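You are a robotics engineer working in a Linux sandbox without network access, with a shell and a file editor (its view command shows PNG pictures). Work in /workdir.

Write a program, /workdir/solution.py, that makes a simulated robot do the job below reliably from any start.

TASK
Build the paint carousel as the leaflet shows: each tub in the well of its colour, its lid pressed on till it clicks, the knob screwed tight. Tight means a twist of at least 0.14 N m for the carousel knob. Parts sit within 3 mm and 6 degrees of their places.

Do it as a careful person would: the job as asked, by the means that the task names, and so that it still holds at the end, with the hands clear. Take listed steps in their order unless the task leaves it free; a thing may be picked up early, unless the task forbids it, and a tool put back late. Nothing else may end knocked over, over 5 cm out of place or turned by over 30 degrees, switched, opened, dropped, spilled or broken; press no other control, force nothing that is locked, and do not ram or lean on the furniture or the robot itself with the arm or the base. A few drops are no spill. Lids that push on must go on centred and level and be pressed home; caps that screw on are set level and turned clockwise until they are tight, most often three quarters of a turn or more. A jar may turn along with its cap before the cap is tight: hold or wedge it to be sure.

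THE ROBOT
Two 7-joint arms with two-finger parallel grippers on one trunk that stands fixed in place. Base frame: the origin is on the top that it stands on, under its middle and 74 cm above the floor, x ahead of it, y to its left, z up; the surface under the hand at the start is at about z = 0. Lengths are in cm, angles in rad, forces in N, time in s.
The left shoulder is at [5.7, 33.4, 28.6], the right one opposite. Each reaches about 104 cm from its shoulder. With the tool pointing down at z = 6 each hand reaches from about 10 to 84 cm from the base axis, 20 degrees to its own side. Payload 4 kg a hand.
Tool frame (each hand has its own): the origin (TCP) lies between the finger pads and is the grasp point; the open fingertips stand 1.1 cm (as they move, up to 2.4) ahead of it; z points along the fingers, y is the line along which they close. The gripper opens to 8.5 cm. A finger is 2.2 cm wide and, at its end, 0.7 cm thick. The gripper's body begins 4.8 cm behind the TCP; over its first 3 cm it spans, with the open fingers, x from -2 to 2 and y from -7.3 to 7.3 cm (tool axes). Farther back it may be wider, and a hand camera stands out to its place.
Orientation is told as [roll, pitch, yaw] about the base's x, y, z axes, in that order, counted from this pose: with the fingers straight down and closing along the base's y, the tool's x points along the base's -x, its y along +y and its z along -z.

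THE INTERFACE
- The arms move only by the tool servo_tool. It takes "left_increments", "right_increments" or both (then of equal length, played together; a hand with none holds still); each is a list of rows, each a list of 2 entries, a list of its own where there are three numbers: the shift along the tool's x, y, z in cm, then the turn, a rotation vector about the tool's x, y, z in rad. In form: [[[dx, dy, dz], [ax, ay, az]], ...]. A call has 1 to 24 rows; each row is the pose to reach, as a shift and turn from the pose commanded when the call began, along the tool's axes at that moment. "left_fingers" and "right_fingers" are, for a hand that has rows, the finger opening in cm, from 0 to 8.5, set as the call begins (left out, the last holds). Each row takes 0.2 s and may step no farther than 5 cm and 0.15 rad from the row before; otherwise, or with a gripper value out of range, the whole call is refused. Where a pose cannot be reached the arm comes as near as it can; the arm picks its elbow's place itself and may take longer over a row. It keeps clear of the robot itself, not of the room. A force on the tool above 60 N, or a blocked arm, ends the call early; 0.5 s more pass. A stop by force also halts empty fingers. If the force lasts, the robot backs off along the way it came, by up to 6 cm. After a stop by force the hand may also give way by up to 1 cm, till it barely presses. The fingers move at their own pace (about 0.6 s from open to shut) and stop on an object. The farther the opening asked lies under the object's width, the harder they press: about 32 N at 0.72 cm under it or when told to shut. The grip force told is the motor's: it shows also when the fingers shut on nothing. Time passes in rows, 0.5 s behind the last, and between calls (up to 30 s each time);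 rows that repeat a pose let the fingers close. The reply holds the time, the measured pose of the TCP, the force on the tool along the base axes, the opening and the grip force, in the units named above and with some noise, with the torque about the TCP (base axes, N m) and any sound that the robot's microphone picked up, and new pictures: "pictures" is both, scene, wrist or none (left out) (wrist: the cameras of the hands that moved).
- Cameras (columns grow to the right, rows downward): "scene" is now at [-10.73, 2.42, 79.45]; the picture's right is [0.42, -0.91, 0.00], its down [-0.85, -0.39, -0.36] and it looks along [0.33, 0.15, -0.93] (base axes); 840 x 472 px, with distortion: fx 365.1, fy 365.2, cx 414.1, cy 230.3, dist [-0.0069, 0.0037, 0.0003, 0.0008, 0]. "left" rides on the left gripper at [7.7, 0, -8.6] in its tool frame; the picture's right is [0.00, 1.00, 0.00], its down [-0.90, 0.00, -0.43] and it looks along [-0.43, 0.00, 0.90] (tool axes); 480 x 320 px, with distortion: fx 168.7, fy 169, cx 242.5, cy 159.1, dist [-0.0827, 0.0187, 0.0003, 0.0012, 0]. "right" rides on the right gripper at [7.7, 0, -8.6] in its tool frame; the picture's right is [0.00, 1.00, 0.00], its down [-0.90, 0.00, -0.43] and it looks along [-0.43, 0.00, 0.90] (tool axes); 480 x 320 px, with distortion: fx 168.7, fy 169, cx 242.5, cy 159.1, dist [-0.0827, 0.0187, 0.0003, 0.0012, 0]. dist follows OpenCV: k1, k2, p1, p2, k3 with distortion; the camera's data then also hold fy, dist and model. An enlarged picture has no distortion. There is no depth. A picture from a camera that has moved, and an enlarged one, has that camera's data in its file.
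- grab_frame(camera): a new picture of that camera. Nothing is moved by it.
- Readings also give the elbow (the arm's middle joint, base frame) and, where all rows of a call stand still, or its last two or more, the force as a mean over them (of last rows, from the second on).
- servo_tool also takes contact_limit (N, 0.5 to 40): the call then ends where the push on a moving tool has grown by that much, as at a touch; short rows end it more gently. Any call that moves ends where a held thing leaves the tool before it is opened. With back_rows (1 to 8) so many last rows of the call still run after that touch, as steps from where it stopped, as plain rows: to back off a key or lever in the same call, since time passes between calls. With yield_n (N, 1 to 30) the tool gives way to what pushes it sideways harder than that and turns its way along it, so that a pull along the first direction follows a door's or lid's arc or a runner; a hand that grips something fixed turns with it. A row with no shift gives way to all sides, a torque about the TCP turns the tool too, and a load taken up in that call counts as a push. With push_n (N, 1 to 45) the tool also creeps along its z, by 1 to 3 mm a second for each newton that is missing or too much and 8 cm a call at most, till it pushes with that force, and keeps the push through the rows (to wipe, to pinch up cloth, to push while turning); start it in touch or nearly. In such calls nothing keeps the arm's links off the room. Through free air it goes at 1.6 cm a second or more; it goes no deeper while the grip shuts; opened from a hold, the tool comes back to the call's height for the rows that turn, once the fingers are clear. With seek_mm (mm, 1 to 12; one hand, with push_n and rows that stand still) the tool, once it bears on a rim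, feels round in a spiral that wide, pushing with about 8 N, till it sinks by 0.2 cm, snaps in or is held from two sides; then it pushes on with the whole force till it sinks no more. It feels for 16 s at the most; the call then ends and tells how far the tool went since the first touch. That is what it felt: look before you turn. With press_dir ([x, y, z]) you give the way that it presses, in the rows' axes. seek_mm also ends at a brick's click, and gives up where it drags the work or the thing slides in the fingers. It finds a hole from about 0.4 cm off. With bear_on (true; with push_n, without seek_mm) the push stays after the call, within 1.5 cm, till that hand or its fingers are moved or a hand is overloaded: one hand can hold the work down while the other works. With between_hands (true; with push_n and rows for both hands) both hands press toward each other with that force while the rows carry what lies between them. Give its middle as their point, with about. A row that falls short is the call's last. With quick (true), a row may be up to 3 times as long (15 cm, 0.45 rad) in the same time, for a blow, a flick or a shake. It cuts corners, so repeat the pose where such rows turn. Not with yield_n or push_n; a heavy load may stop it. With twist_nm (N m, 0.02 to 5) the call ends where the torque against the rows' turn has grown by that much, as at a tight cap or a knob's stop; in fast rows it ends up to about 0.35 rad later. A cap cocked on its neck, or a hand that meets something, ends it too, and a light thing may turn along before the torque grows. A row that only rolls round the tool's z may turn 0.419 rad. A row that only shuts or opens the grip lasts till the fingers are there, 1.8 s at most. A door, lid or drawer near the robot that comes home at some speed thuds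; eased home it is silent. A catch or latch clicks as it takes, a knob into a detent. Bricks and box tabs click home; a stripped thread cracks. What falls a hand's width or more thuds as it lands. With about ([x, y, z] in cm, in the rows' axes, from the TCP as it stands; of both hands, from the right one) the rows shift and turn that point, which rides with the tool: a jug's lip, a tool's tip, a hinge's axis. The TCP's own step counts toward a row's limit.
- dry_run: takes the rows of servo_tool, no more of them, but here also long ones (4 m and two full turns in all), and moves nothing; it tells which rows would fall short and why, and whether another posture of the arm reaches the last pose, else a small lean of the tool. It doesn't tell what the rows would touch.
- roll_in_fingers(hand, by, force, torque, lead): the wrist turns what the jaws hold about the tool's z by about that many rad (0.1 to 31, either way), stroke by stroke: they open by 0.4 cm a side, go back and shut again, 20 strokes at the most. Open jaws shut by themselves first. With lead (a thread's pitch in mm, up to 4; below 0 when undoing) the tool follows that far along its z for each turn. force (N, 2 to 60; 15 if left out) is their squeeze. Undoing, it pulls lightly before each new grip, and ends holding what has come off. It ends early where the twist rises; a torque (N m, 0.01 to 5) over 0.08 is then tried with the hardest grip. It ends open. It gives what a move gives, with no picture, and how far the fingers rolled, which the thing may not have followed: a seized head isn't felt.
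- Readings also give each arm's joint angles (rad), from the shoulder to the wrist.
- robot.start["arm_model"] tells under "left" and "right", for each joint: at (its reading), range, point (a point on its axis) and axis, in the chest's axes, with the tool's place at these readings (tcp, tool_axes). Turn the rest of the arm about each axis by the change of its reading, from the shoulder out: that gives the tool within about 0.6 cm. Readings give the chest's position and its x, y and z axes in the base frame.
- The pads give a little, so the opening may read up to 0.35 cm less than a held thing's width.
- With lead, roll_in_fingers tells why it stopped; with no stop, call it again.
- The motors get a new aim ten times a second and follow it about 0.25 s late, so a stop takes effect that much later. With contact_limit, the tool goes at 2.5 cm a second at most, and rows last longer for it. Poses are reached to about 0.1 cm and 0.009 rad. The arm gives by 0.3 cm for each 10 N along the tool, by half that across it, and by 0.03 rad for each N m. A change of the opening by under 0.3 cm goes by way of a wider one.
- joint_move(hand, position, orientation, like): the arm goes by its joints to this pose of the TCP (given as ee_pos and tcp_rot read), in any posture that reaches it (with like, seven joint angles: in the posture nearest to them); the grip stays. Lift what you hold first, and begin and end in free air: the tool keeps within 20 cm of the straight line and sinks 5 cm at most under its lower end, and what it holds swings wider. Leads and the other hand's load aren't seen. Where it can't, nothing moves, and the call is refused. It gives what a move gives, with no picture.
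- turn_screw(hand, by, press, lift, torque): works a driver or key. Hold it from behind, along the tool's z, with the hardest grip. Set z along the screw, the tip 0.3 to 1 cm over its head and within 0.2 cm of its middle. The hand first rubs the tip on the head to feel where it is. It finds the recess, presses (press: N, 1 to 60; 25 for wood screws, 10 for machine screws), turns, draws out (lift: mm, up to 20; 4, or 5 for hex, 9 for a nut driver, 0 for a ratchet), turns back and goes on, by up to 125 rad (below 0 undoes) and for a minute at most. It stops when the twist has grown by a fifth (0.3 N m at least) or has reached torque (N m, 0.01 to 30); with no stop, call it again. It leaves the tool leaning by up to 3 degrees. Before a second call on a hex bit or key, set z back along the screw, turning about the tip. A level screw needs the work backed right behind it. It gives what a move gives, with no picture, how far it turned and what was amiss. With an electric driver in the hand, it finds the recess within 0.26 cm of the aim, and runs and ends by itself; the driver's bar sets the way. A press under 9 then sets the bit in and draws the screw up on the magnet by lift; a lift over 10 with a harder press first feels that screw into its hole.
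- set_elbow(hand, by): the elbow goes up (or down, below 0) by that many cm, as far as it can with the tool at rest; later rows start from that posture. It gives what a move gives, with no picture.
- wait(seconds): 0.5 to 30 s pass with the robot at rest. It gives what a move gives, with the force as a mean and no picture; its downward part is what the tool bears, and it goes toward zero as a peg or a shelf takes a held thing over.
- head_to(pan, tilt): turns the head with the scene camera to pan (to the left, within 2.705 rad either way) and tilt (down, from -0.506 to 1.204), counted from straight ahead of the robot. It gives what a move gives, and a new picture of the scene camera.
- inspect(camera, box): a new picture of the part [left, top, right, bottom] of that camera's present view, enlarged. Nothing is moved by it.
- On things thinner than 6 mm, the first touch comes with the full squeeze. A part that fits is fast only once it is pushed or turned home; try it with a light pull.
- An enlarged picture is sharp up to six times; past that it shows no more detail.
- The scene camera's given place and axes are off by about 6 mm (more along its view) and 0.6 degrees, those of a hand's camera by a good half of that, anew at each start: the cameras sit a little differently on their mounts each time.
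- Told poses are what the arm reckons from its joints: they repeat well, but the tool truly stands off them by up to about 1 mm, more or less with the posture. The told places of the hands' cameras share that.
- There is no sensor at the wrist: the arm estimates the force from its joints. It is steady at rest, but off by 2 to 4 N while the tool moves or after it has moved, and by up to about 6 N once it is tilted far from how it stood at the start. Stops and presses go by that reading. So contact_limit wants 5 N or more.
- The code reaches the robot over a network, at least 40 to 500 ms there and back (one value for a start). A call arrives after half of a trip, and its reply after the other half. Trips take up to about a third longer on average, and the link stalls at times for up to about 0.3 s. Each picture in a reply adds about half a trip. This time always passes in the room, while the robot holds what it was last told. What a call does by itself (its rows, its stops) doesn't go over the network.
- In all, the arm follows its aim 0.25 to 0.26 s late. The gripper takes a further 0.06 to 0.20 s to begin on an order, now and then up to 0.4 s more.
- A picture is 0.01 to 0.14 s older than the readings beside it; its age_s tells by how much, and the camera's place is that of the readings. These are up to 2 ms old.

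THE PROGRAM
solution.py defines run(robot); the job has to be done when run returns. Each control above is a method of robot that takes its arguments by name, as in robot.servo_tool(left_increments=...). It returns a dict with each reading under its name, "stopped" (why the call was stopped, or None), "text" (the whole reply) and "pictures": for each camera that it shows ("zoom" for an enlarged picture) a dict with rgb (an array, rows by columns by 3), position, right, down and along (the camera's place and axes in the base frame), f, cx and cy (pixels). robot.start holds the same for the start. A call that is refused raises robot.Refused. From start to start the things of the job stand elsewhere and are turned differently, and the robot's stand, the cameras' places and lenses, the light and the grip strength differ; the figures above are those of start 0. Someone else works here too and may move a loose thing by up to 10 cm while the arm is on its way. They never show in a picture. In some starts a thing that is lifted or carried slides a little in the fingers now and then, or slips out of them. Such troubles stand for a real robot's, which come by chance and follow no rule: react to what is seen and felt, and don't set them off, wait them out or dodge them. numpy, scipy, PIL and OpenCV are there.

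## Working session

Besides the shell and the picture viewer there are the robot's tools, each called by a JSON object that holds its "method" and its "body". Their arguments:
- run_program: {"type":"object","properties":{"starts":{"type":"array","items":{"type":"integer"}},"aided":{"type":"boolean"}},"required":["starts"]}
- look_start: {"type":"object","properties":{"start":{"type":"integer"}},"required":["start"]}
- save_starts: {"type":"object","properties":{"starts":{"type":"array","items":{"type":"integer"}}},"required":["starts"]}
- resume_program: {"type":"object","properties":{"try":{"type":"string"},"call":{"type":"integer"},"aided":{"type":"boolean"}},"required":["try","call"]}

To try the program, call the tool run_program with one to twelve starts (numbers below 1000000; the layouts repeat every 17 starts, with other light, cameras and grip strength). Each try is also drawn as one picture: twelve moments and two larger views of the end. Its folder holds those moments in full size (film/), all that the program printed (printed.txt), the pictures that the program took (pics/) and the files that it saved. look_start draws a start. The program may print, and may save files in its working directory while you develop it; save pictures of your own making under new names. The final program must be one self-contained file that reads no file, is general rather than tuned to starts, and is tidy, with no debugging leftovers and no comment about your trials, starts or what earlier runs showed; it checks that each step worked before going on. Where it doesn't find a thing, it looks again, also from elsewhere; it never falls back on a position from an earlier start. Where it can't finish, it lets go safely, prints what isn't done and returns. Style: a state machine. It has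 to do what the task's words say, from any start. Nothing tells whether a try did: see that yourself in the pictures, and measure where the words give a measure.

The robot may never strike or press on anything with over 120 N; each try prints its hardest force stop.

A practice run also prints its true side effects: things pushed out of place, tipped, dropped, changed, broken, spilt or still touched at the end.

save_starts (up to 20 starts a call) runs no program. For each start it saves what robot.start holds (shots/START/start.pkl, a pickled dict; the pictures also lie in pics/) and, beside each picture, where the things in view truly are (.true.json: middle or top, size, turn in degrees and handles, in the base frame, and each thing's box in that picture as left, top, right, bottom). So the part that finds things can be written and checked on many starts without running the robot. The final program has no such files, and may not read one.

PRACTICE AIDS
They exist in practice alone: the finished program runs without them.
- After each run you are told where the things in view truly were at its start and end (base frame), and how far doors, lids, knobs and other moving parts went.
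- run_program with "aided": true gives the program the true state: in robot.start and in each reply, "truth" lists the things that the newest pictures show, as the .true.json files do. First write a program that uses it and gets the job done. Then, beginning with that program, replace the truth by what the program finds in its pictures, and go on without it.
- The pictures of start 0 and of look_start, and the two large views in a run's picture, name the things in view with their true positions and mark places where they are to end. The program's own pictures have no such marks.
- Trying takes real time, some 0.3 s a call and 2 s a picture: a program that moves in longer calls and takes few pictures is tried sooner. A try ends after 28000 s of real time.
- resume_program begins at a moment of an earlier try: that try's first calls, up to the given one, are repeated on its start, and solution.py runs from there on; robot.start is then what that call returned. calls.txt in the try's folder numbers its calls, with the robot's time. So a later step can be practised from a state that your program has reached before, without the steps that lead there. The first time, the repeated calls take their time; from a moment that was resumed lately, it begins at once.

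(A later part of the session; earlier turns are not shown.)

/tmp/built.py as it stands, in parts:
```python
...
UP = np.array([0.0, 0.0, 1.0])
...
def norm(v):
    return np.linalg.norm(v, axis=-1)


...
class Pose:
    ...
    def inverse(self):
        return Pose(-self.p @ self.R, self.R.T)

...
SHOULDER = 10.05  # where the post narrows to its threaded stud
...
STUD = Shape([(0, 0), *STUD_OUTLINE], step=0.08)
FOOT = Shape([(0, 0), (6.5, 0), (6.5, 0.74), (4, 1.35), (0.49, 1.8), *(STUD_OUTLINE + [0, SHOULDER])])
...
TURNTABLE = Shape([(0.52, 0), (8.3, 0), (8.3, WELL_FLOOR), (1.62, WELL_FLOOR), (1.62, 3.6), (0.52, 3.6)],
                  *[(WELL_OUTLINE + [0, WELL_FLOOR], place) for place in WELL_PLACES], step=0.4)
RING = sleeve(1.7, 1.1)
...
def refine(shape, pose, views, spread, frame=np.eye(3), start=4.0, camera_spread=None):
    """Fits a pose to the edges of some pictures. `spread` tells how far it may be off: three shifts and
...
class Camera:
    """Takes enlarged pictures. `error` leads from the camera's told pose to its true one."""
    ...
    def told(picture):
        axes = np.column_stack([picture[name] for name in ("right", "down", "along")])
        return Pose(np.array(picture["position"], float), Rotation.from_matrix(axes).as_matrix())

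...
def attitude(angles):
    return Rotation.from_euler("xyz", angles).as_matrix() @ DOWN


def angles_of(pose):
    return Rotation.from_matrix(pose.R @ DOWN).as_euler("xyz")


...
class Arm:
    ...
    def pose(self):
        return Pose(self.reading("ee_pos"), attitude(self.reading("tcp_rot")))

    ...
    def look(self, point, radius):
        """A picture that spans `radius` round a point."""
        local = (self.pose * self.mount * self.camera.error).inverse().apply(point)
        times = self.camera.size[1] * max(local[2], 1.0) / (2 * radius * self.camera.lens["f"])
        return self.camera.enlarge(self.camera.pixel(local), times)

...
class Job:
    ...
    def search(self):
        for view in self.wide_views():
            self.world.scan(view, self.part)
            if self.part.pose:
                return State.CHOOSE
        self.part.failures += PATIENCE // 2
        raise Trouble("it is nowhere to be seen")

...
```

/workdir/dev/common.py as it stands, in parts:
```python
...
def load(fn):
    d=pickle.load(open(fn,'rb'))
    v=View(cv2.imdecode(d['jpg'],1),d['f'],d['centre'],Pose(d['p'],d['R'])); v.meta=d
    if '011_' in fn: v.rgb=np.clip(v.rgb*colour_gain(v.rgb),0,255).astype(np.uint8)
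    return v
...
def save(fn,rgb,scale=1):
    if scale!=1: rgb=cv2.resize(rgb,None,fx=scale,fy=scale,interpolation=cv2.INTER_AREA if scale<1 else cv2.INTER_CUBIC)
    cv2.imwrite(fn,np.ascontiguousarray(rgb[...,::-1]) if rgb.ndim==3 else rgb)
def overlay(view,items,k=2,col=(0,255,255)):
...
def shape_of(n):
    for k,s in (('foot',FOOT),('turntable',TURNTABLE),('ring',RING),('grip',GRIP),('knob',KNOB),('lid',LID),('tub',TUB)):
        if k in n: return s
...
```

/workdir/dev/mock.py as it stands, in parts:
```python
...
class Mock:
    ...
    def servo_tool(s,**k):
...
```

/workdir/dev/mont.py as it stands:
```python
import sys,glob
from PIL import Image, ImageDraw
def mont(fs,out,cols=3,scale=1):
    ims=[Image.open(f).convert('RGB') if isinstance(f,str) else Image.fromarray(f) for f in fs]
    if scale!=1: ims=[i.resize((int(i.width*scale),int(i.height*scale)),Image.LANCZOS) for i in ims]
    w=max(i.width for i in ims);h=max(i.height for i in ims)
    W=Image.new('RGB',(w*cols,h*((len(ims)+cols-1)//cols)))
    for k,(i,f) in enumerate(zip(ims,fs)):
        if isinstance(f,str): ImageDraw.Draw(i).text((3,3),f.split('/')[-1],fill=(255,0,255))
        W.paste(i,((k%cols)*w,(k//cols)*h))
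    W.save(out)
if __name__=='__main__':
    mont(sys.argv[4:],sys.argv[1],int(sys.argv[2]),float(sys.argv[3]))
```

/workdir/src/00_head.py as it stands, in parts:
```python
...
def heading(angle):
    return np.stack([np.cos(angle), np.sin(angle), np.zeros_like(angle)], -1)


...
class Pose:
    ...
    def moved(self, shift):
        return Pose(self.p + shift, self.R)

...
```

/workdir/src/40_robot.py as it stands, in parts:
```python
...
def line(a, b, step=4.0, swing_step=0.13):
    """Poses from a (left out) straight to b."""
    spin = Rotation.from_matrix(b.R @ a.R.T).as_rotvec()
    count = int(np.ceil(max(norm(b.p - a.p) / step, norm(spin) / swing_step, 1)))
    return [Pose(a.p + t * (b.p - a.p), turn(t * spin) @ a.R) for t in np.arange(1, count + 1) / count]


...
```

```bash
cd /workdir; cat > dev/cal2.py <<'EOF'
from common import *
import re
np.set_printoptions(precision=3,suppress=True,linewidth=200)
for d in sorted(glob.glob(f'runs/018_start*')):
    print(d)
    for arm,ns in (('left',(2,3,4,5)),('right',(6,7,8,9))):
        fs=[glob.glob(f'{d}/v{n:03d}_calibrate*') for n in ns]
        if not all(fs): continue
        for spread in ([0.3,0.3,0.5,0.008,0.008,0.008],[1,1,1,.05,.05,.05]):
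            views=[load(f[0]) for f in fs]
            post=views[-1].meta['post']
            fit=refine(FOOT,Pose(post+FOOT.half*UP),views,[1,1,1e-4,1e-5,1e-5,1e-5],start=14,camera_spread=spread)
            e=fit.camera_error
            print('  ',arm,fit.pose.p[:2],views[-1].meta['truth']['carousel foot'][0][:2],e.p,Rotation.from_matrix(e.R).as_rotvec(),round(fit.support,3))
        # per view: foot vs stud offsets in tool axes
        out=[]
        for v in views:
            tool=Pose(*v.meta['tool'])
            f=refine(FOOT,fit.pose,[v],[1,1,1e-4,1e-5,1e-5,1e-5],start=3)
            sp=Pose(np.r_[fit.pose.p[:2],SHOULDER+STUD.half])
            s=refine(STUD,sp,[v],[1,1,1e-4,1e-5,1e-5,1e-5],start=3)
            out.append(f"{((f.pose.p-fit.pose.p)@tool.R)[:2].round(2)} {((s.pose.p-sp.p)@tool.R)[:2].round(2)} {s.support:.2f}")
        print('      ',' | '.join(out))
EOF
python dev/cal2.py
```

```text
runs/018_start18
   left [39.094 13.137] [35.7, 18.3] [-0.195 -0.158  0.631] [ 0.001  0.008 -0.015] 0.469
   left [39.11  13.174] [35.7, 18.3] [-0.428 -0.188  0.623] [ 0.     0.021 -0.038] 0.467
       [ 0.01 -0.01] [0.03 0.02] 0.61 | [-0.  0.] [ 0.01 -0.01] 0.58 | [0.18 0.09] [-0.15 -0.12] 0.05 | [-0.03  0.03] [-0.27 -0.09] 0.04
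runs/018_start19
   left [28.888 13.615] [28.9, 13.5] [-0.156 -0.017 -0.631] [-0.003  0.006 -0.   ] 0.835
   left [28.888 13.616] [28.9, 13.5] [-0.16  -0.018 -0.632] [-0.003  0.006 -0.   ] 0.835
       [0.01 0.01] [0.04 0.04] 0.67 | [-0.01 -0.  ] [-0.01 -0.  ] 0.48 | [ 0.02 -0.  ] [0.05 0.07] 0.55 | [-0.01  0.  ] [0. 0.] 0.44
   right [28.882 13.419] [28.9, 13.5] [ 0.251 -0.182 -0.25 ] [ 0.    -0.004  0.004] 0.825
   right [28.881 13.419] [28.9, 13.5] [ 0.255 -0.183 -0.25 ] [ 0.    -0.004  0.004] 0.825
       [0.01 0.01] [-0.01 -0.  ] 0.61 | [ 0. -0.] [ 0.03 -0.02] 0.58 | [-0.01 -0.  ] [-0.01  0.08] 0.49 | [ 0. -0.] [ 0.01 -0.  ] 0.56
runs/018_start21
   left [40.643 22.385] [40.8, 22.4] [ 0.313 -0.144  0.152] [-0.003 -0.003 -0.004] 0.816
   left [40.643 22.385] [40.8, 22.4] [ 0.314 -0.146  0.152] [-0.003 -0.003 -0.004] 0.816
       [ 0.   -0.01] [0.05 0.05] 0.66 | [-0.  0.] [-0.    0.01] 0.47 | [0. 0.] [0.03 0.04] 0.57 | [-0.  0.] [-0.01 -0.02] 0.45
   right [40.771 22.531] [40.8, 22.4] [-0.36   0.062  0.554] [-0.     0.008 -0.005] 0.801
   right [40.771 22.532] [40.8, 22.4] [-0.369  0.062  0.554] [-0.     0.009 -0.006] 0.801
       [ 0.02 -0.01] [0.04 0.04] 0.66 | [0.01 0.  ] [0.03 0.02] 0.50 | [-0.02  0.  ] [0.02 0.06] 0.52 | [ 0.01 -0.  ] [ 0.03 -0.02] 0.61
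runs/018_start24
   left [40.953 15.133] [41.0, 15.0] [ 0.116  0.205 -0.381] [ 0.002  0.001 -0.002] 0.848
   left [40.953 15.133] [41.0, 15.0] [ 0.117  0.208 -0.38 ] [ 0.002  0.001 -0.002] 0.848
       [0.03 0.02] [0.07 0.08] 0.68 | [-0.01 -0.  ] [0.02 0.01] 0.53 | [ 0.01 -0.  ] [0.04 0.05] 0.62 | [-0.01  0.  ] [0.   0.01] 0.50
   right [41.165 15.013] [41.0, 15.0] [ 0.381 -0.051 -0.657] [-0.006 -0.004  0.   ] 0.806
   right [41.164 15.013] [41.0, 15.0] [ 0.385 -0.053 -0.658] [-0.006 -0.004  0.   ] 0.806
       [ 0.01 -0.  ] [-0.01 -0.  ] 0.60 | [-0.01 -0.  ] [ 0.02 -0.02] 0.57 | [0.01 0.  ] [ 0.   -0.01] 0.42 | [-0.01  0.  ] [ 0.01 -0.01] 0.58
runs/018_start25
   left [51.933  4.527] [51.7, 4.4] [-0.092 -0.28   0.69 ] [ 0.003 -0.001  0.   ] 0.833
   left [51.933  4.527] [51.7, 4.4] [-0.092 -0.28   0.69 ] [ 0.003 -0.001  0.   ] 0.833
       [-0.   -0.01] [ 0.   -0.07] 0.66 | [-0.  0.] [ 0.01 -0.01] 0.58 | [0. 0.] [ 0.03 -0.08] 0.51 | [-0.  0.] [ 0.01 -0.01] 0.56
   right [51.709  4.18 ] [51.7, 4.4] [ 0.082  0.072 -0.15 ] [0.003 0.006 0.002] 0.802
   right [51.709  4.18 ] [51.7, 4.4] [ 0.081  0.074 -0.15 ] [0.003 0.006 0.002] 0.802
       [-0.03 -0.02] [-0.05  0.01] 0.60 | [0. 0.] [ 0.03 -0.05] 0.55 | [0. 0.] [-0.01  0.05] 0.49 | [0.01 0.  ] [-0.04  0.02] 0.51
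runs/018_start27
   left [38.863 14.863] [39.0, 15.0] [-0.207 -0.499 -0.428] [-0.    -0.004  0.   ] 0.837
   left [38.863 14.863] [39.0, 15.0] [-0.206 -0.503 -0.429] [-0.    -0.004  0.   ] 0.837
       [0.02 0.01] [0.07 0.03] 0.64 | [-0. -0.] [0.01 0.  ] 0.55 | [ 0. -0.] [0.02 0.05] 0.55 | [-0.01  0.  ] [0.01 0.  ] 0.56
   right [38.967 15.043] [39.0, 15.0] [ 0.107 -0.201 -0.196] [-0.    -0.003 -0.003] 0.8
   right [38.967 15.043] [39.0, 15.0] [ 0.108 -0.202 -0.196] [-0.    -0.003 -0.003] 0.8
       [-0.01 -0.02] [-0.03 -0.03] 0.62 | [0. 0.] [ 0.   -0.03] 0.51 | [-0.  0.] [-0.01  0.01] 0.44 | [0. 0.] [ 0.01 -0.03] 0.54
runs/018_start28
   left [17.939 14.927] [17.9, 14.8] [ 0.017 -0.575  0.799] [ 0.001 -0.001 -0.001] 0.848
   left [17.939 14.927] [17.9, 14.8] [ 0.017 -0.576  0.8  ] [ 0.001 -0.001 -0.001] 0.848
       [0.02 0.01] [0.04 0.02] 0.59 | [-0. -0.] [0.01 0.01] 0.56 | [ 0. -0.] [0.02 0.08] 0.51 | [-0.01  0.  ] [ 0.02 -0.01] 0.55
   right [17.953 14.792] [17.9, 14.8] [-0.103 -0.179  0.44 ] [-0.002 -0.     0.004] 0.818
   right [17.953 14.792] [17.9, 14.8] [-0.103 -0.18   0.439] [-0.002 -0.     0.004] 0.818
       [ 0.03 -0.02] [ 0.02 -0.05] 0.61 | [-0.01 -0.  ] [ 0.03 -0.02] 0.55 | [0.01 0.  ] [0.05 0.06] 0.47 | [-0.01  0.  ] [0. 0.] 0.58
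runs/018_start3
   left [35.851  3.548] [35.8, 3.7] [-0.193  0.369 -0.333] [-0.007  0.001 -0.003] 0.808
   left [35.851  3.548] [35.8, 3.7] [-0.195  0.369 -0.333] [-0.007  0.001 -0.003] 0.808
       [ 0.01 -0.  ] [0.03 0.05] 0.70 | [-0.01 -0.  ] [-0.01 -0.01] 0.47 | [ 0.03 -0.  ] [0.03 0.07] 0.53 | [-0.02  0.  ] [ 0.01 -0.  ] 0.48
   right [35.759  3.641] [35.8, 3.7] [-0.022  0.302 -0.284] [0.002 0.011 0.003] 0.824
   right [35.759  3.64 ] [35.8, 3.7] [-0.028  0.305 -0.283] [0.002 0.011 0.003] 0.824
       [-0.01 -0.  ] [-0.02 -0.01] 0.58 | [-0.  0.] [ 0.01 -0.02] 0.57 | [0.01 0.  ] [0.03 0.07] 0.56 | [-0.  0.] [ 0.   -0.01] 0.57
```

```bash
cd /workdir; cat > dev/cal3.py <<'EOF'
from common import *
import re
np.set_printoptions(precision=2,suppress=True,linewidth=200)
for d in sorted(glob.glob(f'runs/{sys.argv[1]}*')):
    print(d); L=open(d+'/log.txt').read().split('\n'); R={}
    for l in L:
        if m:=re.search(r' at (\w+) ',l): arm=m[1]
        if m:=re.search(r'hold v(\d+) \[(.*?)\]',l):
            n=int(m[1]); fs=[glob.glob(f'{d}/v{k:03d}_grasp*') for k in (n-2,n-1,n)]
            if not all(fs): continue
            vs=[load(f[0]) for f in fs]; M=vs[2].meta; pose=Pose(*M['pose']); sh=shape_of(M['part'])
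            t0,t1=(Pose(*v.meta['tool']) for v in vs[:2])
            if sh is TURNTABLE or t1.tilt<3.0 or norm((t0.p-t1.p)[:2])<5: continue
            f=[refine(sh,pose,[v],[.3,.3,1e-3,1e-4,1e-4,1e-4],start=8) for v in vs[:2]]
            dd=(f[0].pose.p-f[1].pose.p)@t1.R
            R.setdefault(arm,[]).append((dd[1],angles_of(t1)[2],float(m[2].split()[1])))
    for a,v in R.items(): v=np.array(v); print('  ',a,'aside-above y',v[:,0],'yaw',v[:,1].round(1),'hold y',v[:,2].mean().round(2))
EOF
python dev/cal3.py 018
```

```text
runs/018_start18
   left aside-above y [-0.03 -0.04 -0.02 -0.01 -0.02 -0.03 -0.02 -0.06] yaw [-1.2  2.   2.7  3.1  2.8  2.8 -3.1 -2.1] hold y -0.06
   right aside-above y [0.01 0.01 0.03 0.01 0.01 0.02] yaw [ 1.9  2.9  2.9 -2.8 -2.5  2.7] hold y 0.03
runs/018_start19
   right aside-above y [-0.01 -0.    0.01] yaw [ 2.3  2.  -0.1] hold y -0.05
   left aside-above y [-0.02 -0.01  0.01 -0.03  0.01 -0.02 -0.03 -0.01] yaw [-2.   3.   0.7  0.7  1.   1.9 -1.8 -2.5] hold y 0.06
runs/018_start21
   left aside-above y [-0.01] yaw [-1.1] hold y -0.02
runs/018_start24
   right aside-above y [-0.01  0.   -0.04 -0.01] yaw [2.7 2.1 2.  1.9] hold y 0.1
   left aside-above y [ 0.   -0.04 -0.04 -0.01  0.01 -0.03 -0.07 -0.05 -0.01  0.01 -0.01] yaw [-2.2 -0.3 -1.  -1.1  0.2  0.7  0.3 -0.1 -1.1 -0.9 -0.3] hold y 0.05
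runs/018_start25
   right aside-above y [ 0.04 -0.04 -0.05  0.01] yaw [1.9 2.1 1.7 0.9] hold y -0.04
   left aside-above y [-0.05 -0.01] yaw [-1.5 -1.6] hold y 0.09
runs/018_start27
   right aside-above y [-0.05] yaw [2.2] hold y 0.06
runs/018_start28
   right aside-above y [-0.01  0.01 -0.03 -0.03 -0.02 -0.01  0.   -0.01  0.   -0.03 -0.01] yaw [-2.1 -0.6 -2.9 -2.7 -2.4 -2.5 -1.  -1.5 -0.2 -0.8  0.7] hold y -0.08
runs/018_start3
   right aside-above y [-0.    0.   -0.02  0.    0.01] yaw [-3.  -2.9  2.   2.1 -1.1] hold y -0.07
   left aside-above y [-0.02 -0.   -0.02  0.01 -0.03 -0.02  0.01  0.01] yaw [ 0.   3.1  2.4  2.1  2.1  1.7 -2.3 -2.3] hold y -0.08
```

```bash
cd /workdir; cat > /tmp/t1.py <<'EOF'
import sys; sys.path.insert(0,'dev')
from common import *
np.set_printoptions(precision=3,suppress=True,linewidth=200)
d='runs/018_start24'
ims=[]
for n in (18,19,21,22):
    v=load(glob.glob(f'{d}/v{n:03d}_*')[0]); M=v.meta; tool=Pose(*M['tool'])
    print(n,v.f,v.centre,tool.p,angles_of(tool),(tool.inverse()*v.camera).p, M['truth']['bearing ring'])
    items=[(FOOT,Pose(M['post']+FOOT.half*UP))]
    if n in(19,22): items.append((RING,tool*Pose(np.array([0.0,0.09,1.92]),M['hold'][1])))
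    if n==18: items.append((RING,Pose(*M['pose'])))
    ims.append(overlay(v,items,k=2))
save('pics/a.png',np.vstack([np.hstack(ims[:2]),np.hstack(ims[2:])]),0.8)
EOF
python /tmp/t1.py
```

```text
18 704.7 [252.7 102.3] [27.84 -7.55  5.87] [-0.003 -0.007  2.735] [ 8.027  0.294 -9.124] ([27.6, -7.6, 1.5], 0, 38.0)
19 611.0 [258.8  51.4] [27.7  -7.57  3.3 ] [0.    0.003 2.728] [ 8.032  0.31  -9.148] ([27.6, -7.5, 1.5], 0, 38.0)
21 955.3 [266.8 616.6] [33.99 18.2  15.86] [0.   0.   2.73] [ 8.037  0.345 -9.16 ] ([33.9, 18.2, 14.0], 0, 38.0)
22 611.0 [258.8  51.4] [41.16 14.98 15.87] [-0.001 -0.002  2.73 ] [ 8.019  0.336 -9.187] ([41.1, 15.0, 14.0], 0, 38.0)
```

View /workdir/pics/a.png

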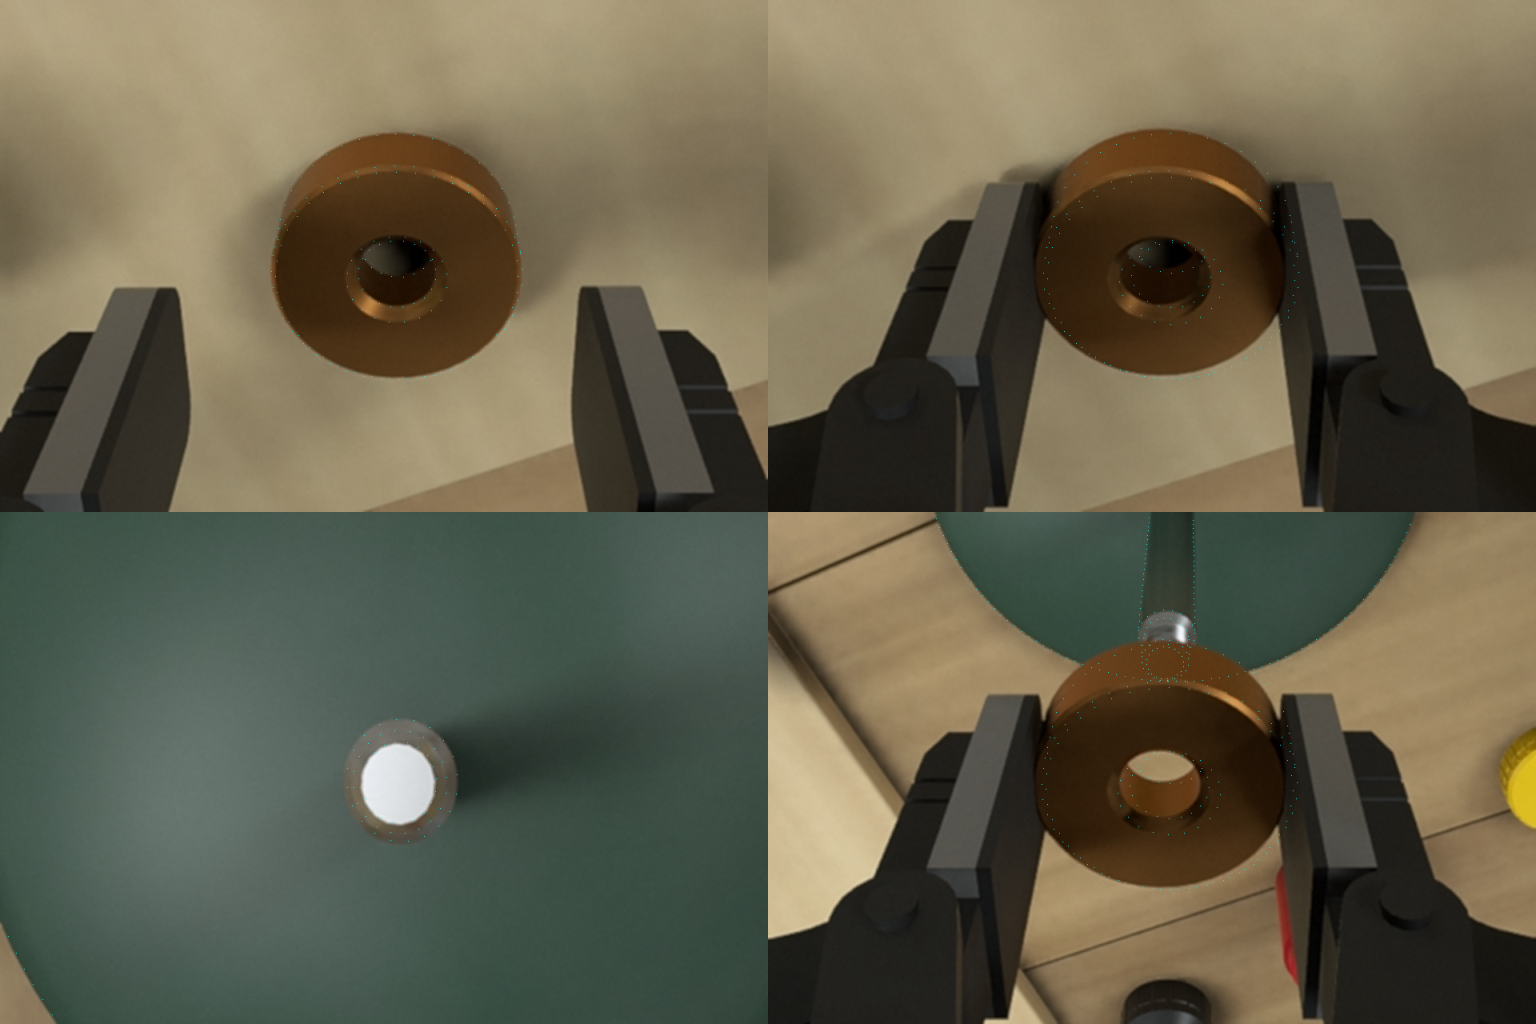

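```bash
cd /workdir; cat > /tmp/t1.py <<'EOF'
import sys,re; sys.path.insert(0,'dev')
from common import *
np.set_printoptions(precision=3,suppress=True,linewidth=200)
for d in ('runs/018_start24','runs/018_start3'):
  rows=[]
  for f in sorted(glob.glob(f'{d}/v*look.pkl'))[8:]:
    M=pickle.load(open(f,'rb')); tool=Pose(*M['tool']); rel=tool.inverse()*Pose(M['p'],M['R'])
    rows.append((f[-26:],tool,rel))
  for f,tool,rel in rows[:70:3]: print(f,tool.p.round(0),angles_of(tool).round(2),rel.p,Rotation.from_matrix(rel.R).as_rotvec())
for s in range(4):
    st=pickle.load(open(f'shots/{s}/start.pkl','rb'))
    for h in ('left','right'):
        tool=Pose(np.array(st[h+'_ee_pos']),attitude(st[h+'_tcp_rot'])); rel=tool.inverse()*Camera.told(st['pictures'][h])
        print(s,h,rel.p,Rotation.from_matrix(rel.R).as_rotvec())
print({k:v for k,v in st['pictures']['left'].items() if k!='rgb'}); print(st.keys())
EOF
python /tmp/t1.py
```

```text
t24/v011_approach_look.pkl [17. 34. 11.] [-0.   -0.12  2.88] [ 8.034  0.319 -9.136] [-0.348 -0.357  1.543]
tart24/v014_grasp_look.pkl [16. 34.  3.] [ 0.   -0.26  2.8 ] [ 8.027  0.301 -9.16 ] [-0.349 -0.357  1.542]
tart24/v017_grasp_look.pkl [21. -4. 10.] [0.   0.01 2.73] [ 8.027  0.309 -9.132] [-0.35  -0.357  1.543]
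tart24/v020_carry_look.pkl [34. 18. 16.] [0.   0.   2.73] [ 8.037  0.345 -9.15 ] [-0.349 -0.358  1.544]
tart24/v023_carry_look.pkl [34. 18. 16.] [-0.    0.    2.74] [ 8.02   0.287 -9.136] [-0.351 -0.359  1.542]
tart24/v026_check_look.pkl [41. 15. 18.] [-0.01  0.01  2.73] [ 8.033  0.309 -9.123] [-0.35  -0.356  1.544]
tart24/v029_grasp_look.pkl [22. 50.  8.] [-0.09  0.12  0.56] [ 7.761  0.25  -9.1  ] [-0.349 -0.347  1.542]
tart24/v032_carry_look.pkl [49.  8. 18.] [ 0.01  0.12 -0.73] [ 7.798  0.051 -9.045] [-0.348 -0.346  1.54 ]
t24/v035_approach_look.pkl [18.  2. 12.] [-0.    0.   -1.57] [ 7.677 -0.082 -9.061] [-0.346 -0.346  1.543]
t24/v038_approach_look.pkl [18.  2. 12.] [-0.   -0.   -1.57] [ 7.723 -0.056 -9.044] [-0.348 -0.346  1.541]
tart24/v042_grasp_look.pkl [17. 11.  7.] [ 0.   -0.    2.15] [ 7.972  0.29  -9.113] [-0.35  -0.36   1.543]
tart24/v045_carry_look.pkl [37. 22. 17.] [ 0.   -0.    2.15] [ 7.946  0.447 -9.145] [-0.347 -0.358  1.543]
t24/v048_approach_look.pkl [28. -7. 13.] [0.   0.01 2.09] [ 7.964  0.322 -9.144] [-0.35  -0.355  1.544]
tart24/v051_grasp_look.pkl [28. -7.  5.] [-0.    0.    2.04] [ 7.962  0.342 -9.155] [-0.35  -0.357  1.542]
tart24/v054_carry_look.pkl [41. 15. 17.] [0.   0.   2.04] [ 7.985  0.286 -9.148] [-0.35  -0.356  1.542]
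tart24/v057_grasp_look.pkl [20. 31. 10.] [ 0.   -0.01  1.88] [ 7.985  0.339 -9.07 ] [-0.351 -0.357  1.542]
t24/v060_set_down_look.pkl [22. 24.  9.] [ 0.01 -0.    1.88] [ 7.957  0.325 -9.157] [-0.35  -0.357  1.543]
tart24/v063_grasp_look.pkl [27. -8.  7.] [-0.   -0.01 -2.2 ] [ 7.617 -0.027 -9.094] [-0.347 -0.346  1.541]
tart24/v066_carry_look.pkl [37.  9. 16.] [ 0.   -0.   -2.19] [ 7.604 -0.044 -9.007] [-0.345 -0.347  1.542]
tart24/v069_screw_look.pkl [41. 15. 18.] [-0.01  0.    0.  ] [ 7.802  0.167 -9.054] [-0.348 -0.348  1.54 ]
tart24/v072_check_look.pkl [41. 15. 18.] [ 0.   -0.    0.25] [ 7.82   0.199 -9.078] [-0.349 -0.348  1.541]
tart24/v075_grasp_look.pkl [26. 16.  7.] [-0.    0.12 -0.29] [ 7.797  0.104 -9.061] [-0.35  -0.347  1.541]
tart24/v078_carry_look.pkl [53. 16. 17.] [ 0.    0.12 -0.3 ] [ 7.87   0.203 -9.082] [-0.351 -0.348  1.539]
t24/v081_approach_look.pkl [47.  2. 13.] [-0.    0.   -0.27] [ 7.814  0.138 -9.066] [-0.349 -0.348  1.541]
rt3/v011_approach_look.pkl [15. 18. 10.] [-0.    0.    2.09] [ 7.535  0.055 -9.014] [-0.357 -0.341  1.543]
rt3/v014_approach_look.pkl [15. 18. 11.] [-0.    0.   -3.14] [ 7.466  0.023 -8.951] [-0.355 -0.339  1.545]
start3/v018_grasp_look.pkl [10. 15.  5.] [ 0.02 -0.   -2.95] [ 7.428  0.043 -8.981] [-0.354 -0.339  1.544]
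start3/v021_carry_look.pkl [28.  2. 16.] [ 0.   -0.   -2.95] [ 7.492  0.03  -8.873] [-0.355 -0.34   1.545]
rt3/v024_approach_look.pkl [38. 24. 12.] [ 0.01 -0.   -2.88] [ 7.405 -0.004 -9.044] [-0.352 -0.339  1.543]
start3/v027_grasp_look.pkl [38. 24.  5.] [ 0.    0.   -2.77] [ 7.441  0.004 -8.961] [-0.356 -0.339  1.545]
start3/v030_carry_look.pkl [36.  4. 18.] [-0.   -0.   -2.77] [ 7.437  0.006 -8.981] [-0.353 -0.337  1.545]
start3/v033_grasp_look.pkl [13.  8. 12.] [-0.    0.01 -2.92] [ 7.479  0.004 -8.973] [-0.357 -0.339  1.542]
start3/v036_carry_look.pkl [28.  2. 17.] [ 0.    0.01 -2.91] [ 7.458 -0.018 -8.938] [-0.355 -0.337  1.544]
start3/v039_check_look.pkl [36.  4. 18.] [-0.    0.01 -2.91] [ 7.453 -0.023 -8.968] [-0.353 -0.339  1.544]
start3/v042_grasp_look.pkl [29. 44.  6.] [-0.01  0.13  0.01] [ 7.368 -0.264 -9.108] [-0.355 -0.355  1.538]
rt3/v045_approach_look.pkl [18.  3. 11.] [ 0.    0.   -1.57] [ 7.39  -0.039 -9.059] [-0.354 -0.354  1.538]
start3/v048_grasp_look.pkl [18.  3.  3.] [-0.    0.    3.08] [ 7.57  -0.102 -9.104] [-0.354 -0.354  1.538]
start3/v051_carry_look.pkl [36.  4. 16.] [-0.    0.    3.08] [ 7.553 -0.082 -9.099] [-0.352 -0.353  1.539]
start3/v054_screw_look.pkl [36.  4. 18.] [ 0.   -0.01 -1.05] [ 7.33  -0.138 -9.061] [-0.354 -0.352  1.54 ]
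rt3/v057_approach_look.pkl [ 31. -31.  13.] [-0.01 -0.    1.84] [ 7.58  -0.223 -9.084] [-0.354 -0.354  1.54 ]
start3/v060_grasp_look.pkl [ 32. -31.   4.] [0.   0.12 2.44] [ 7.615 -0.168 -9.09 ] [-0.354 -0.355  1.538]
start3/v063_carry_look.pkl [36. -2. 17.] [0.   0.12 2.18] [ 7.626 -0.23  -9.109] [-0.352 -0.354  1.537]
start3/v066_grasp_look.pkl [36. -4. 13.] [0.   0.01 2.06] [ 7.693 -0.232 -9.075] [-0.357 -0.357  1.538]
start3/v069_carry_look.pkl [38.  9. 17.] [0.   0.   2.05] [ 7.631 -0.26  -9.094] [-0.356 -0.356  1.538]
start3/v072_check_look.pkl [41.  2. 18.] [-0.    0.    2.06] [ 7.666 -0.224 -9.079] [-0.356 -0.355  1.54 ]
start3/v075_grasp_look.pkl [ 29. -19.   8.] [ 0.   -0.    2.07] [ 7.65  -0.269 -9.123] [-0.353 -0.356  1.54 ]
start3/v078_carry_look.pkl [39. 16. 17.] [-0.01 -0.01  1.55] [ 7.663 -0.296 -9.004] [-0.357 -0.357  1.542]
rt3/v081_approach_look.pkl [ 15. -24.  12.] [0.   0.12 1.83] [ 7.584 -0.289 -9.154] [-0.353 -0.353  1.539]
0 left [ 7.51  0.11 -8.63] [-0.348 -0.35   1.543]
0 right [ 7.66 -0.1  -8.58] [-0.348 -0.349  1.543]
1 left [ 7.813 -0.01  -8.656] [-0.348 -0.348  1.543]
1 right [ 7.633  0.058 -8.615] [-0.348 -0.347  1.545]
2 left [ 7.51   0.015 -8.63 ] [-0.348 -0.349  1.543]
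2 right [ 7.69  -0.097 -8.58 ] [-0.349 -0.349  1.543]
3 left [ 7.597 -0.075 -8.635] [-0.35  -0.35   1.544]
3 right [ 7.772 -0.052 -8.588] [-0.35  -0.349  1.544]
{'position': array([38.09, -5.27, 45.55]), 'right': array([-0.001,  1.   ,  0.001]), 'down': array([0.903, 0.001, 0.43 ]), 'along': array([ 0.43 ,  0.001, -0.903]), 'f': 168.7, 'cx': 242.5, 'cy': 159.1, 'fy': 169.0, 'dist': array([-0.083,  0.019,  0.   ,  0.001,  0.   ]), 'model': 'radial', 'age_s': 0.037}
dict_keys(['stopped', 'text', 'time', 'left_ee_pos', 'left_tcp_rot', 'left_wrist_force', 'left_wrist_torque', 'left_opening', 'left_grasp_force', 'left_joint angles', 'left_elbow', 'right_ee_pos', 'right_tcp_rot', 'right_wrist_force', 'right_wrist_torque', 'right_opening', 'right_grasp_force', 'right_joint angles', 'right_elbow', 'chest position', 'chest axes', 'head pan, tilt', 'pictures', 'arm_model'])
```

```bash
cd /workdir; cat > /tmp/t1.py <<'EOF'
import sys,re; sys.path.insert(0,'dev')
from common import *
np.set_printoptions(precision=3,suppress=True,linewidth=200)
for d in sorted(glob.glob('runs/018_*')):
  if 'start18' in d: continue
  for arm,ns in (('left',(2,3,4,5)),('right',(6,7,8,9))):
    views=[load(glob.glob(f'{d}/v{n:03d}_calibrate*')[0]) for n in ns]
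    fit=refine(FOOT,Pose(views[-1].meta['post']+FOOT.half*UP),views,[1,1,1e-4,1e-5,1e-5,1e-5],start=14,camera_spread=[0.3,0.3,0.5,0.008,0.008,0.008])
    rows=[]
    for f in sorted(glob.glob(f'{d}/v*look.pkl')):
        n=int(os.path.basename(f)[1:4])
        if n<10 and n not in ns: continue
        M=pickle.load(open(f,'rb')); tool=Pose(*M['tool']); rel=tool.inverse()*Pose(M['p'],M['R'])
        if n>=10: rel=rel*fit.camera_error.inverse()
        if abs(Rotation.from_matrix(rel.R).as_rotvec()-[-.349,-.349,1.543]).max()<0.003 and abs(rel.p[2]+8.61)<0.09: rows.append((tool,rel.p))
    A=np.vstack([np.hstack([np.eye(2),t.R.T[:2,:2]]) for t,_ in rows]); b=np.concatenate([p[:2] for _,p in rows])
    x=np.linalg.lstsq(A,b,rcond=None)[0]
    T=np.array(views[-1].meta['truth']['carousel foot'][0][:2])
    print(d[-7:],arm,len(rows),'m',x[:2],'w',x[2:],'res',(A@x-b).std().round(3),'foot err',fit.pose.p[:2]-T,'less w',fit.pose.p[:2]-T-x[2:])
EOF
python /tmp/t1.py; grep -n inspect runs/018_start24/calls.txt | head -3;  ls runs/018_start24/pics | head -5; cat runs/018_start24/pics/$(ls runs/018_start24/pics | grep zoom | grep json | sed -n 20p)
```

```text
start19 left 79 m [7.685 0.006] w [0.085 0.116] res 0.033 foot err [-0.012  0.115] less w [-0.097 -0.001]
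start19 right 38 m [7.695 0.01 ] w [ 0.05  -0.048] res 0.028 foot err [-0.018 -0.081] less w [-0.068 -0.033]
start21 left 19 m [ 7.702 -0.002] w [-0.175 -0.031] res 0.021 foot err [-0.157 -0.015] less w [0.018 0.017]
start21 right 8 m [ 7.668 -0.019] w [0.022 0.086] res 0.031 foot err [-0.029  0.131] less w [-0.051  0.045]
start24 left 112 m [7.676 0.   ] w [-0.163  0.046] res 0.023 foot err [-0.047  0.133] less w [0.116 0.087]
start24 right 36 m [ 7.703 -0.017] w [0.019 0.062] res 0.027 foot err [0.165 0.013] less w [ 0.146 -0.049]
start25 left 14 m [ 7.675 -0.027] w [0.191 0.087] res 0.018 foot err [0.233 0.127] less w [0.042 0.041]
start25 right 40 m [7.67  0.013] w [ 0.03  -0.103] res 0.018 foot err [ 0.009 -0.22 ] less w [-0.021 -0.117]
start27 left 17 m [7.698 0.002] w [-0.143 -0.107] res 0.032 foot err [-0.137 -0.137] less w [ 0.006 -0.03 ]
start27 right 13 m [ 7.873 -0.105] w [-0.188  0.133] res 0.095 foot err [-0.033  0.043] less w [ 0.155 -0.089]
start28 left 11 m [7.701 0.049] w [0.005 0.163] res 0.032 foot err [0.039 0.127] less w [ 0.034 -0.036]
start28 right 115 m [7.676 0.001] w [ 0.074 -0.04 ] res 0.031 foot err [ 0.053 -0.008] less w [-0.021  0.032]
_start3 left 67 m [7.681 0.004] w [ 0.101 -0.102] res 0.03 foot err [ 0.051 -0.152] less w [-0.05 -0.05]
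_start3 right 58 m [7.686 0.003] w [-0.066 -0.042] res 0.024 foot err [-0.041 -0.059] less w [ 0.025 -0.017]
9:9 20.2 s inspect
10:10 20.4 s inspect
11:11 20.6 s inspect
000_left.json
000_left.png
000_right.json
000_right.png
000_scene.json
{"position": [-9.28, 0.01, 80.2], "right": [0.0017, -1.0, 0.0], "down": [-0.8821, -0.0015, -0.471], "along": [0.471, 0.0008, -0.8821], "f": 1130.8, "cx": 1054.9, "cy": 24.4, "age_s": 0.02}
```

```bash
cd /workdir; awk '$2>138 && $2<150' runs/018_start24/calls.txt; cat src/00_head.py src/10_shapes.py src/20_vision.py src/30_find.py src/35_world.py src/40_robot.py > solution.py; cat >> solution.py <<'EOF'
def run(robot):
    R=dict(robot.start)
    def pose(): return Pose(np.float64(R['right_ee_pos']),attitude(np.float64(R['right_tcp_rot'])))
    def servo(path,**k):
        b=pose().inverse()
        r=robot.servo_tool(right_increments=[[(b*p).p.tolist(),Rotation.from_matrix((b*p).R).as_rotvec().tolist()] for p in path],**k); R.update(r); return r
    R0=attitude([0,0,2.73]); c=np.array([41.14,14.95,0])
    for k,(d,a,mm) in enumerate([(0,0,4),(0.1,0,4),(0.1,2,4),(0.1,4,4),(0.2,1,4),(0.2,3,4),(0.2,5,4),(0.3,0,4),(0.3,2,6),(0.15,4,2),(0.15,1,3)]):
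        g=Pose(c+d*heading(np.float64(a))+14.1*UP,R0)
        servo(line(pose(),Pose(np.r_[pose().p[:2],14.2],R0),0.4)); servo([g]); servo([g])
        r=servo(line(pose(),g.moved(-2.3*UP),0.1)[:24],contact_limit=7)
        print(k,d,a,mm,'contact',bool(r['stopped']),R['right_ee_pos'],R['time'])
        if r['stopped']:
            r=servo([pose()]*2,push_n=7,seek_mm=mm)
            print('   ',r['stopped'],R['right_ee_pos'],R['right_wrist_force'],R['time'],{a:b for a,b in r.items() if not a.startswith(('left','right','chest','head','pict','text','time','stopped','truth'))})
            if k<3: print(r['text'][:400])
EOF
```

```text
91 139.2 s servo_tool
92 139.5 s inspect
93 139.7 s inspect
94 141.0 s servo_tool
95 141.1 s inspect
96 142.3 s servo_tool
97 143.1 s servo_tool
98 146.0 s servo_tool
99 146.8 s servo_tool
100 149.2 s servo_tool
```

{"method": "resume_program", "body": {"try": "018_start24", "call": 97}}

```text
start 24: the program ran to its end; ended at 299 s after 51 calls; force stops 0; side effects: pc foot is still touched; pc ring is still touched; picture: runs/019_start24/film.png
truly, at the start (base frame, cm): carousel foot middle [41.0, 15.0, 5.5], turned -87.0 degrees; bearing ring middle [15.9, 33.9, 0.6], turned 53.0 degrees; carousel turntable middle [22.1, 48.9, 2.6], turned -157.0 degrees; red paint tub middle [25.7, 16.5, 1.9], turned -105.0 degrees; yellow paint tub middle [47.0, 1.7, 2.8], turned -39.0 degrees; green paint tub middle [31.3, -0.4, 2.8], turned 25.0 degrees; blue paint tub middle [47.0, -13.7, 2.8], turned 48.0 degrees; purple paint tub middle [35.0, -11.3, 2.8], turned 162.0 degrees; carrying grip middle [18.5, 1.6, 1.8], turned -163.0 degrees; red tub lid middle [22.1, -20.4, 0.6], turned -153.0 degrees; yellow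 tub lid middle [27.1, 8.3, 0.6], turned 102.0 degrees; green tub lid middle [40.6, 2.3, 1.5], turned -165.0 degrees; blue tub lid middle [38.7, -5.0, 1.5], turned -51.0 degrees; purple tub lid middle [17.3, -4.7, 0.6], turned -85.0 degrees; carousel knob middle [22.3, 23.7, 0.9], turned -97.0 degrees; paint tub board middle [36.5, -7.5, 0.5], turned -90.0 degrees
truly, at the end (base frame, cm): carousel foot middle [41.0, 15.0, 5.5], turned -87.0 degrees; bearing ring middle [41.1, 15.1, 4.4], turned 38.0 degrees; carousel turntable middle [22.1, 48.9, 2.6], turned -157.0 degrees; red paint tub middle [25.7, 16.5, 1.9], turned -105.0 degrees; yellow paint tub middle [47.0, 1.7, 2.8], turned -39.0 degrees; green paint tub middle [31.3, -0.4, 2.8], turned 25.0 degrees; blue paint tub middle [47.0, -13.7, 2.8], turned 48.0 degrees; purple paint tub middle [35.0, -11.3, 2.8], turned 162.0 degrees; carrying grip middle [18.5, 1.6, 1.8], turned -163.0 degrees; red tub lid middle [22.1, -20.4, 0.6], turned -153.0 degrees; yellow tub lid middle [27.1, 8.3, 0.6], turned 102.0 degrees; green tub lid middle [40.6, 2.3, 1.5], turned -165.0 degrees; blue tub lid middle [38.7, -5.0, 1.5], turned -51.0 degrees; purple tub lid middle [17.3, -4.7, 0.6], turned -85.0 degrees; carousel knob middle [22.3, 23.7, 0.9], turned -97.0 degrees; carousel leaflet middle [61.5, 15.0, 13.3], turned -90.0 degrees
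asp_force: 0.1
left_joint angles: [-1.025, -0.031, -0.059, 1.573, 0.0, 1.602, 0.005]
left_elbow: [4.8, 32.1, 70.59]
right_ee_pos: [41.14, 14.95, 6.25]
right_tcp_rot: [-0.001, 0.002,
2 0.1 2 4 contact True [41.11, 15.05, 12.4] 177.3
    stopped in row 2 (right hand): it sank and bears again, or is held from two sides; the commanded pose is now the measured one [41.07, 14.96, 6.25] [0.2, -0.3, -0.2] 184.7 {'the right tool went since the first touch': [-0.01, -0.06, -6.15]}
time: 184.7
left_ee_pos: [23.23, 57.55, 40.64]
left_tcp_rot: [-0.002, 0.0, -2.182]
left_wrist_force: [0.1, 0.8, 0.7]
left_mean force: [0.11, 0.19, 1.02]
left_wrist_torque: [-0.16, -0.02, -0.04]
left_opening: 8.5
left_grasp_force: 0.0
left_joint angles: [-1.025, -0.031, -0.059, 1.573, 0.0, 1.602, 0.005]
left_elbow: [4.8, 32.1, 70.59]
right_ee_pos: [41.07, 14.96, 6.25]
right_tcp_rot: [-0.012, 0.0, 2
3 0.1 4 4 contact False [41.06, 14.9, 11.76] 196.3
4 0.2 1 4 contact True [41.2, 15.11, 13.16] 203.5
    stopped in row 2 (right hand): it sank and bears again, or is held from two sides; the commanded pose is now the measured one [41.09, 14.96, 6.26] [-0.2, 0.1, 2.2] 211.1 {'the right tool went since the first touch': [-0.1, -0.13, -6.24]}
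5 0.2 3 4 contact False [41.03, 14.97, 11.83] 222.9
6 0.2 5 4 contact True [41.11, 14.84, 12.49] 231.3
    stopped in row 2 (right hand): it sank and bears again, or is held from two sides; the commanded pose is now the measured one [41.11, 14.97, 6.27] [-0.3, -1.7, 1.9] 238.9 {'the right tool went since the first touch': [-0.02, 0.13, -6.2]}
7 0.3 0 4 contact True [41.38, 14.99, 13.36] 248.3
    stopped in row 2 (right hand): it sank and bears again, or is held from two sides; the commanded pose is now the measured one [41.17, 14.93, 12.4] [0.1, -0.9, 1.4] 253.5 {'the right tool went since the first touch': [-0.22, -0.05, -0.96]}
8 0.3 2 6 contact True [41.05, 15.23, 13.29] 260.1
    stopped in row 2 (right hand): it sank and bears again, or is held from two sides; the commanded pose is now the measured one [41.1, 14.99, 6.25] [-0.7, -0.9, 0.7] 269.3 {'the right tool went since the first touch': [0.05, -0.24, -7.04]}
9 0.15 4 2 contact False [41.09, 14.92, 11.95] 280.8
10 0.15 1 3 contact True [41.19, 15.06, 12.48] 289.2
    stopped in row 2 (right hand): it sank and bears again, or is held from two sides; the commanded pose is now the measured one [41.1, 14.98, 6.27] [-0.1, -2.5, 1.2] 299.3 {'the right tool went since the first touch': [-0.1, -0.08, -6.22]}
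```

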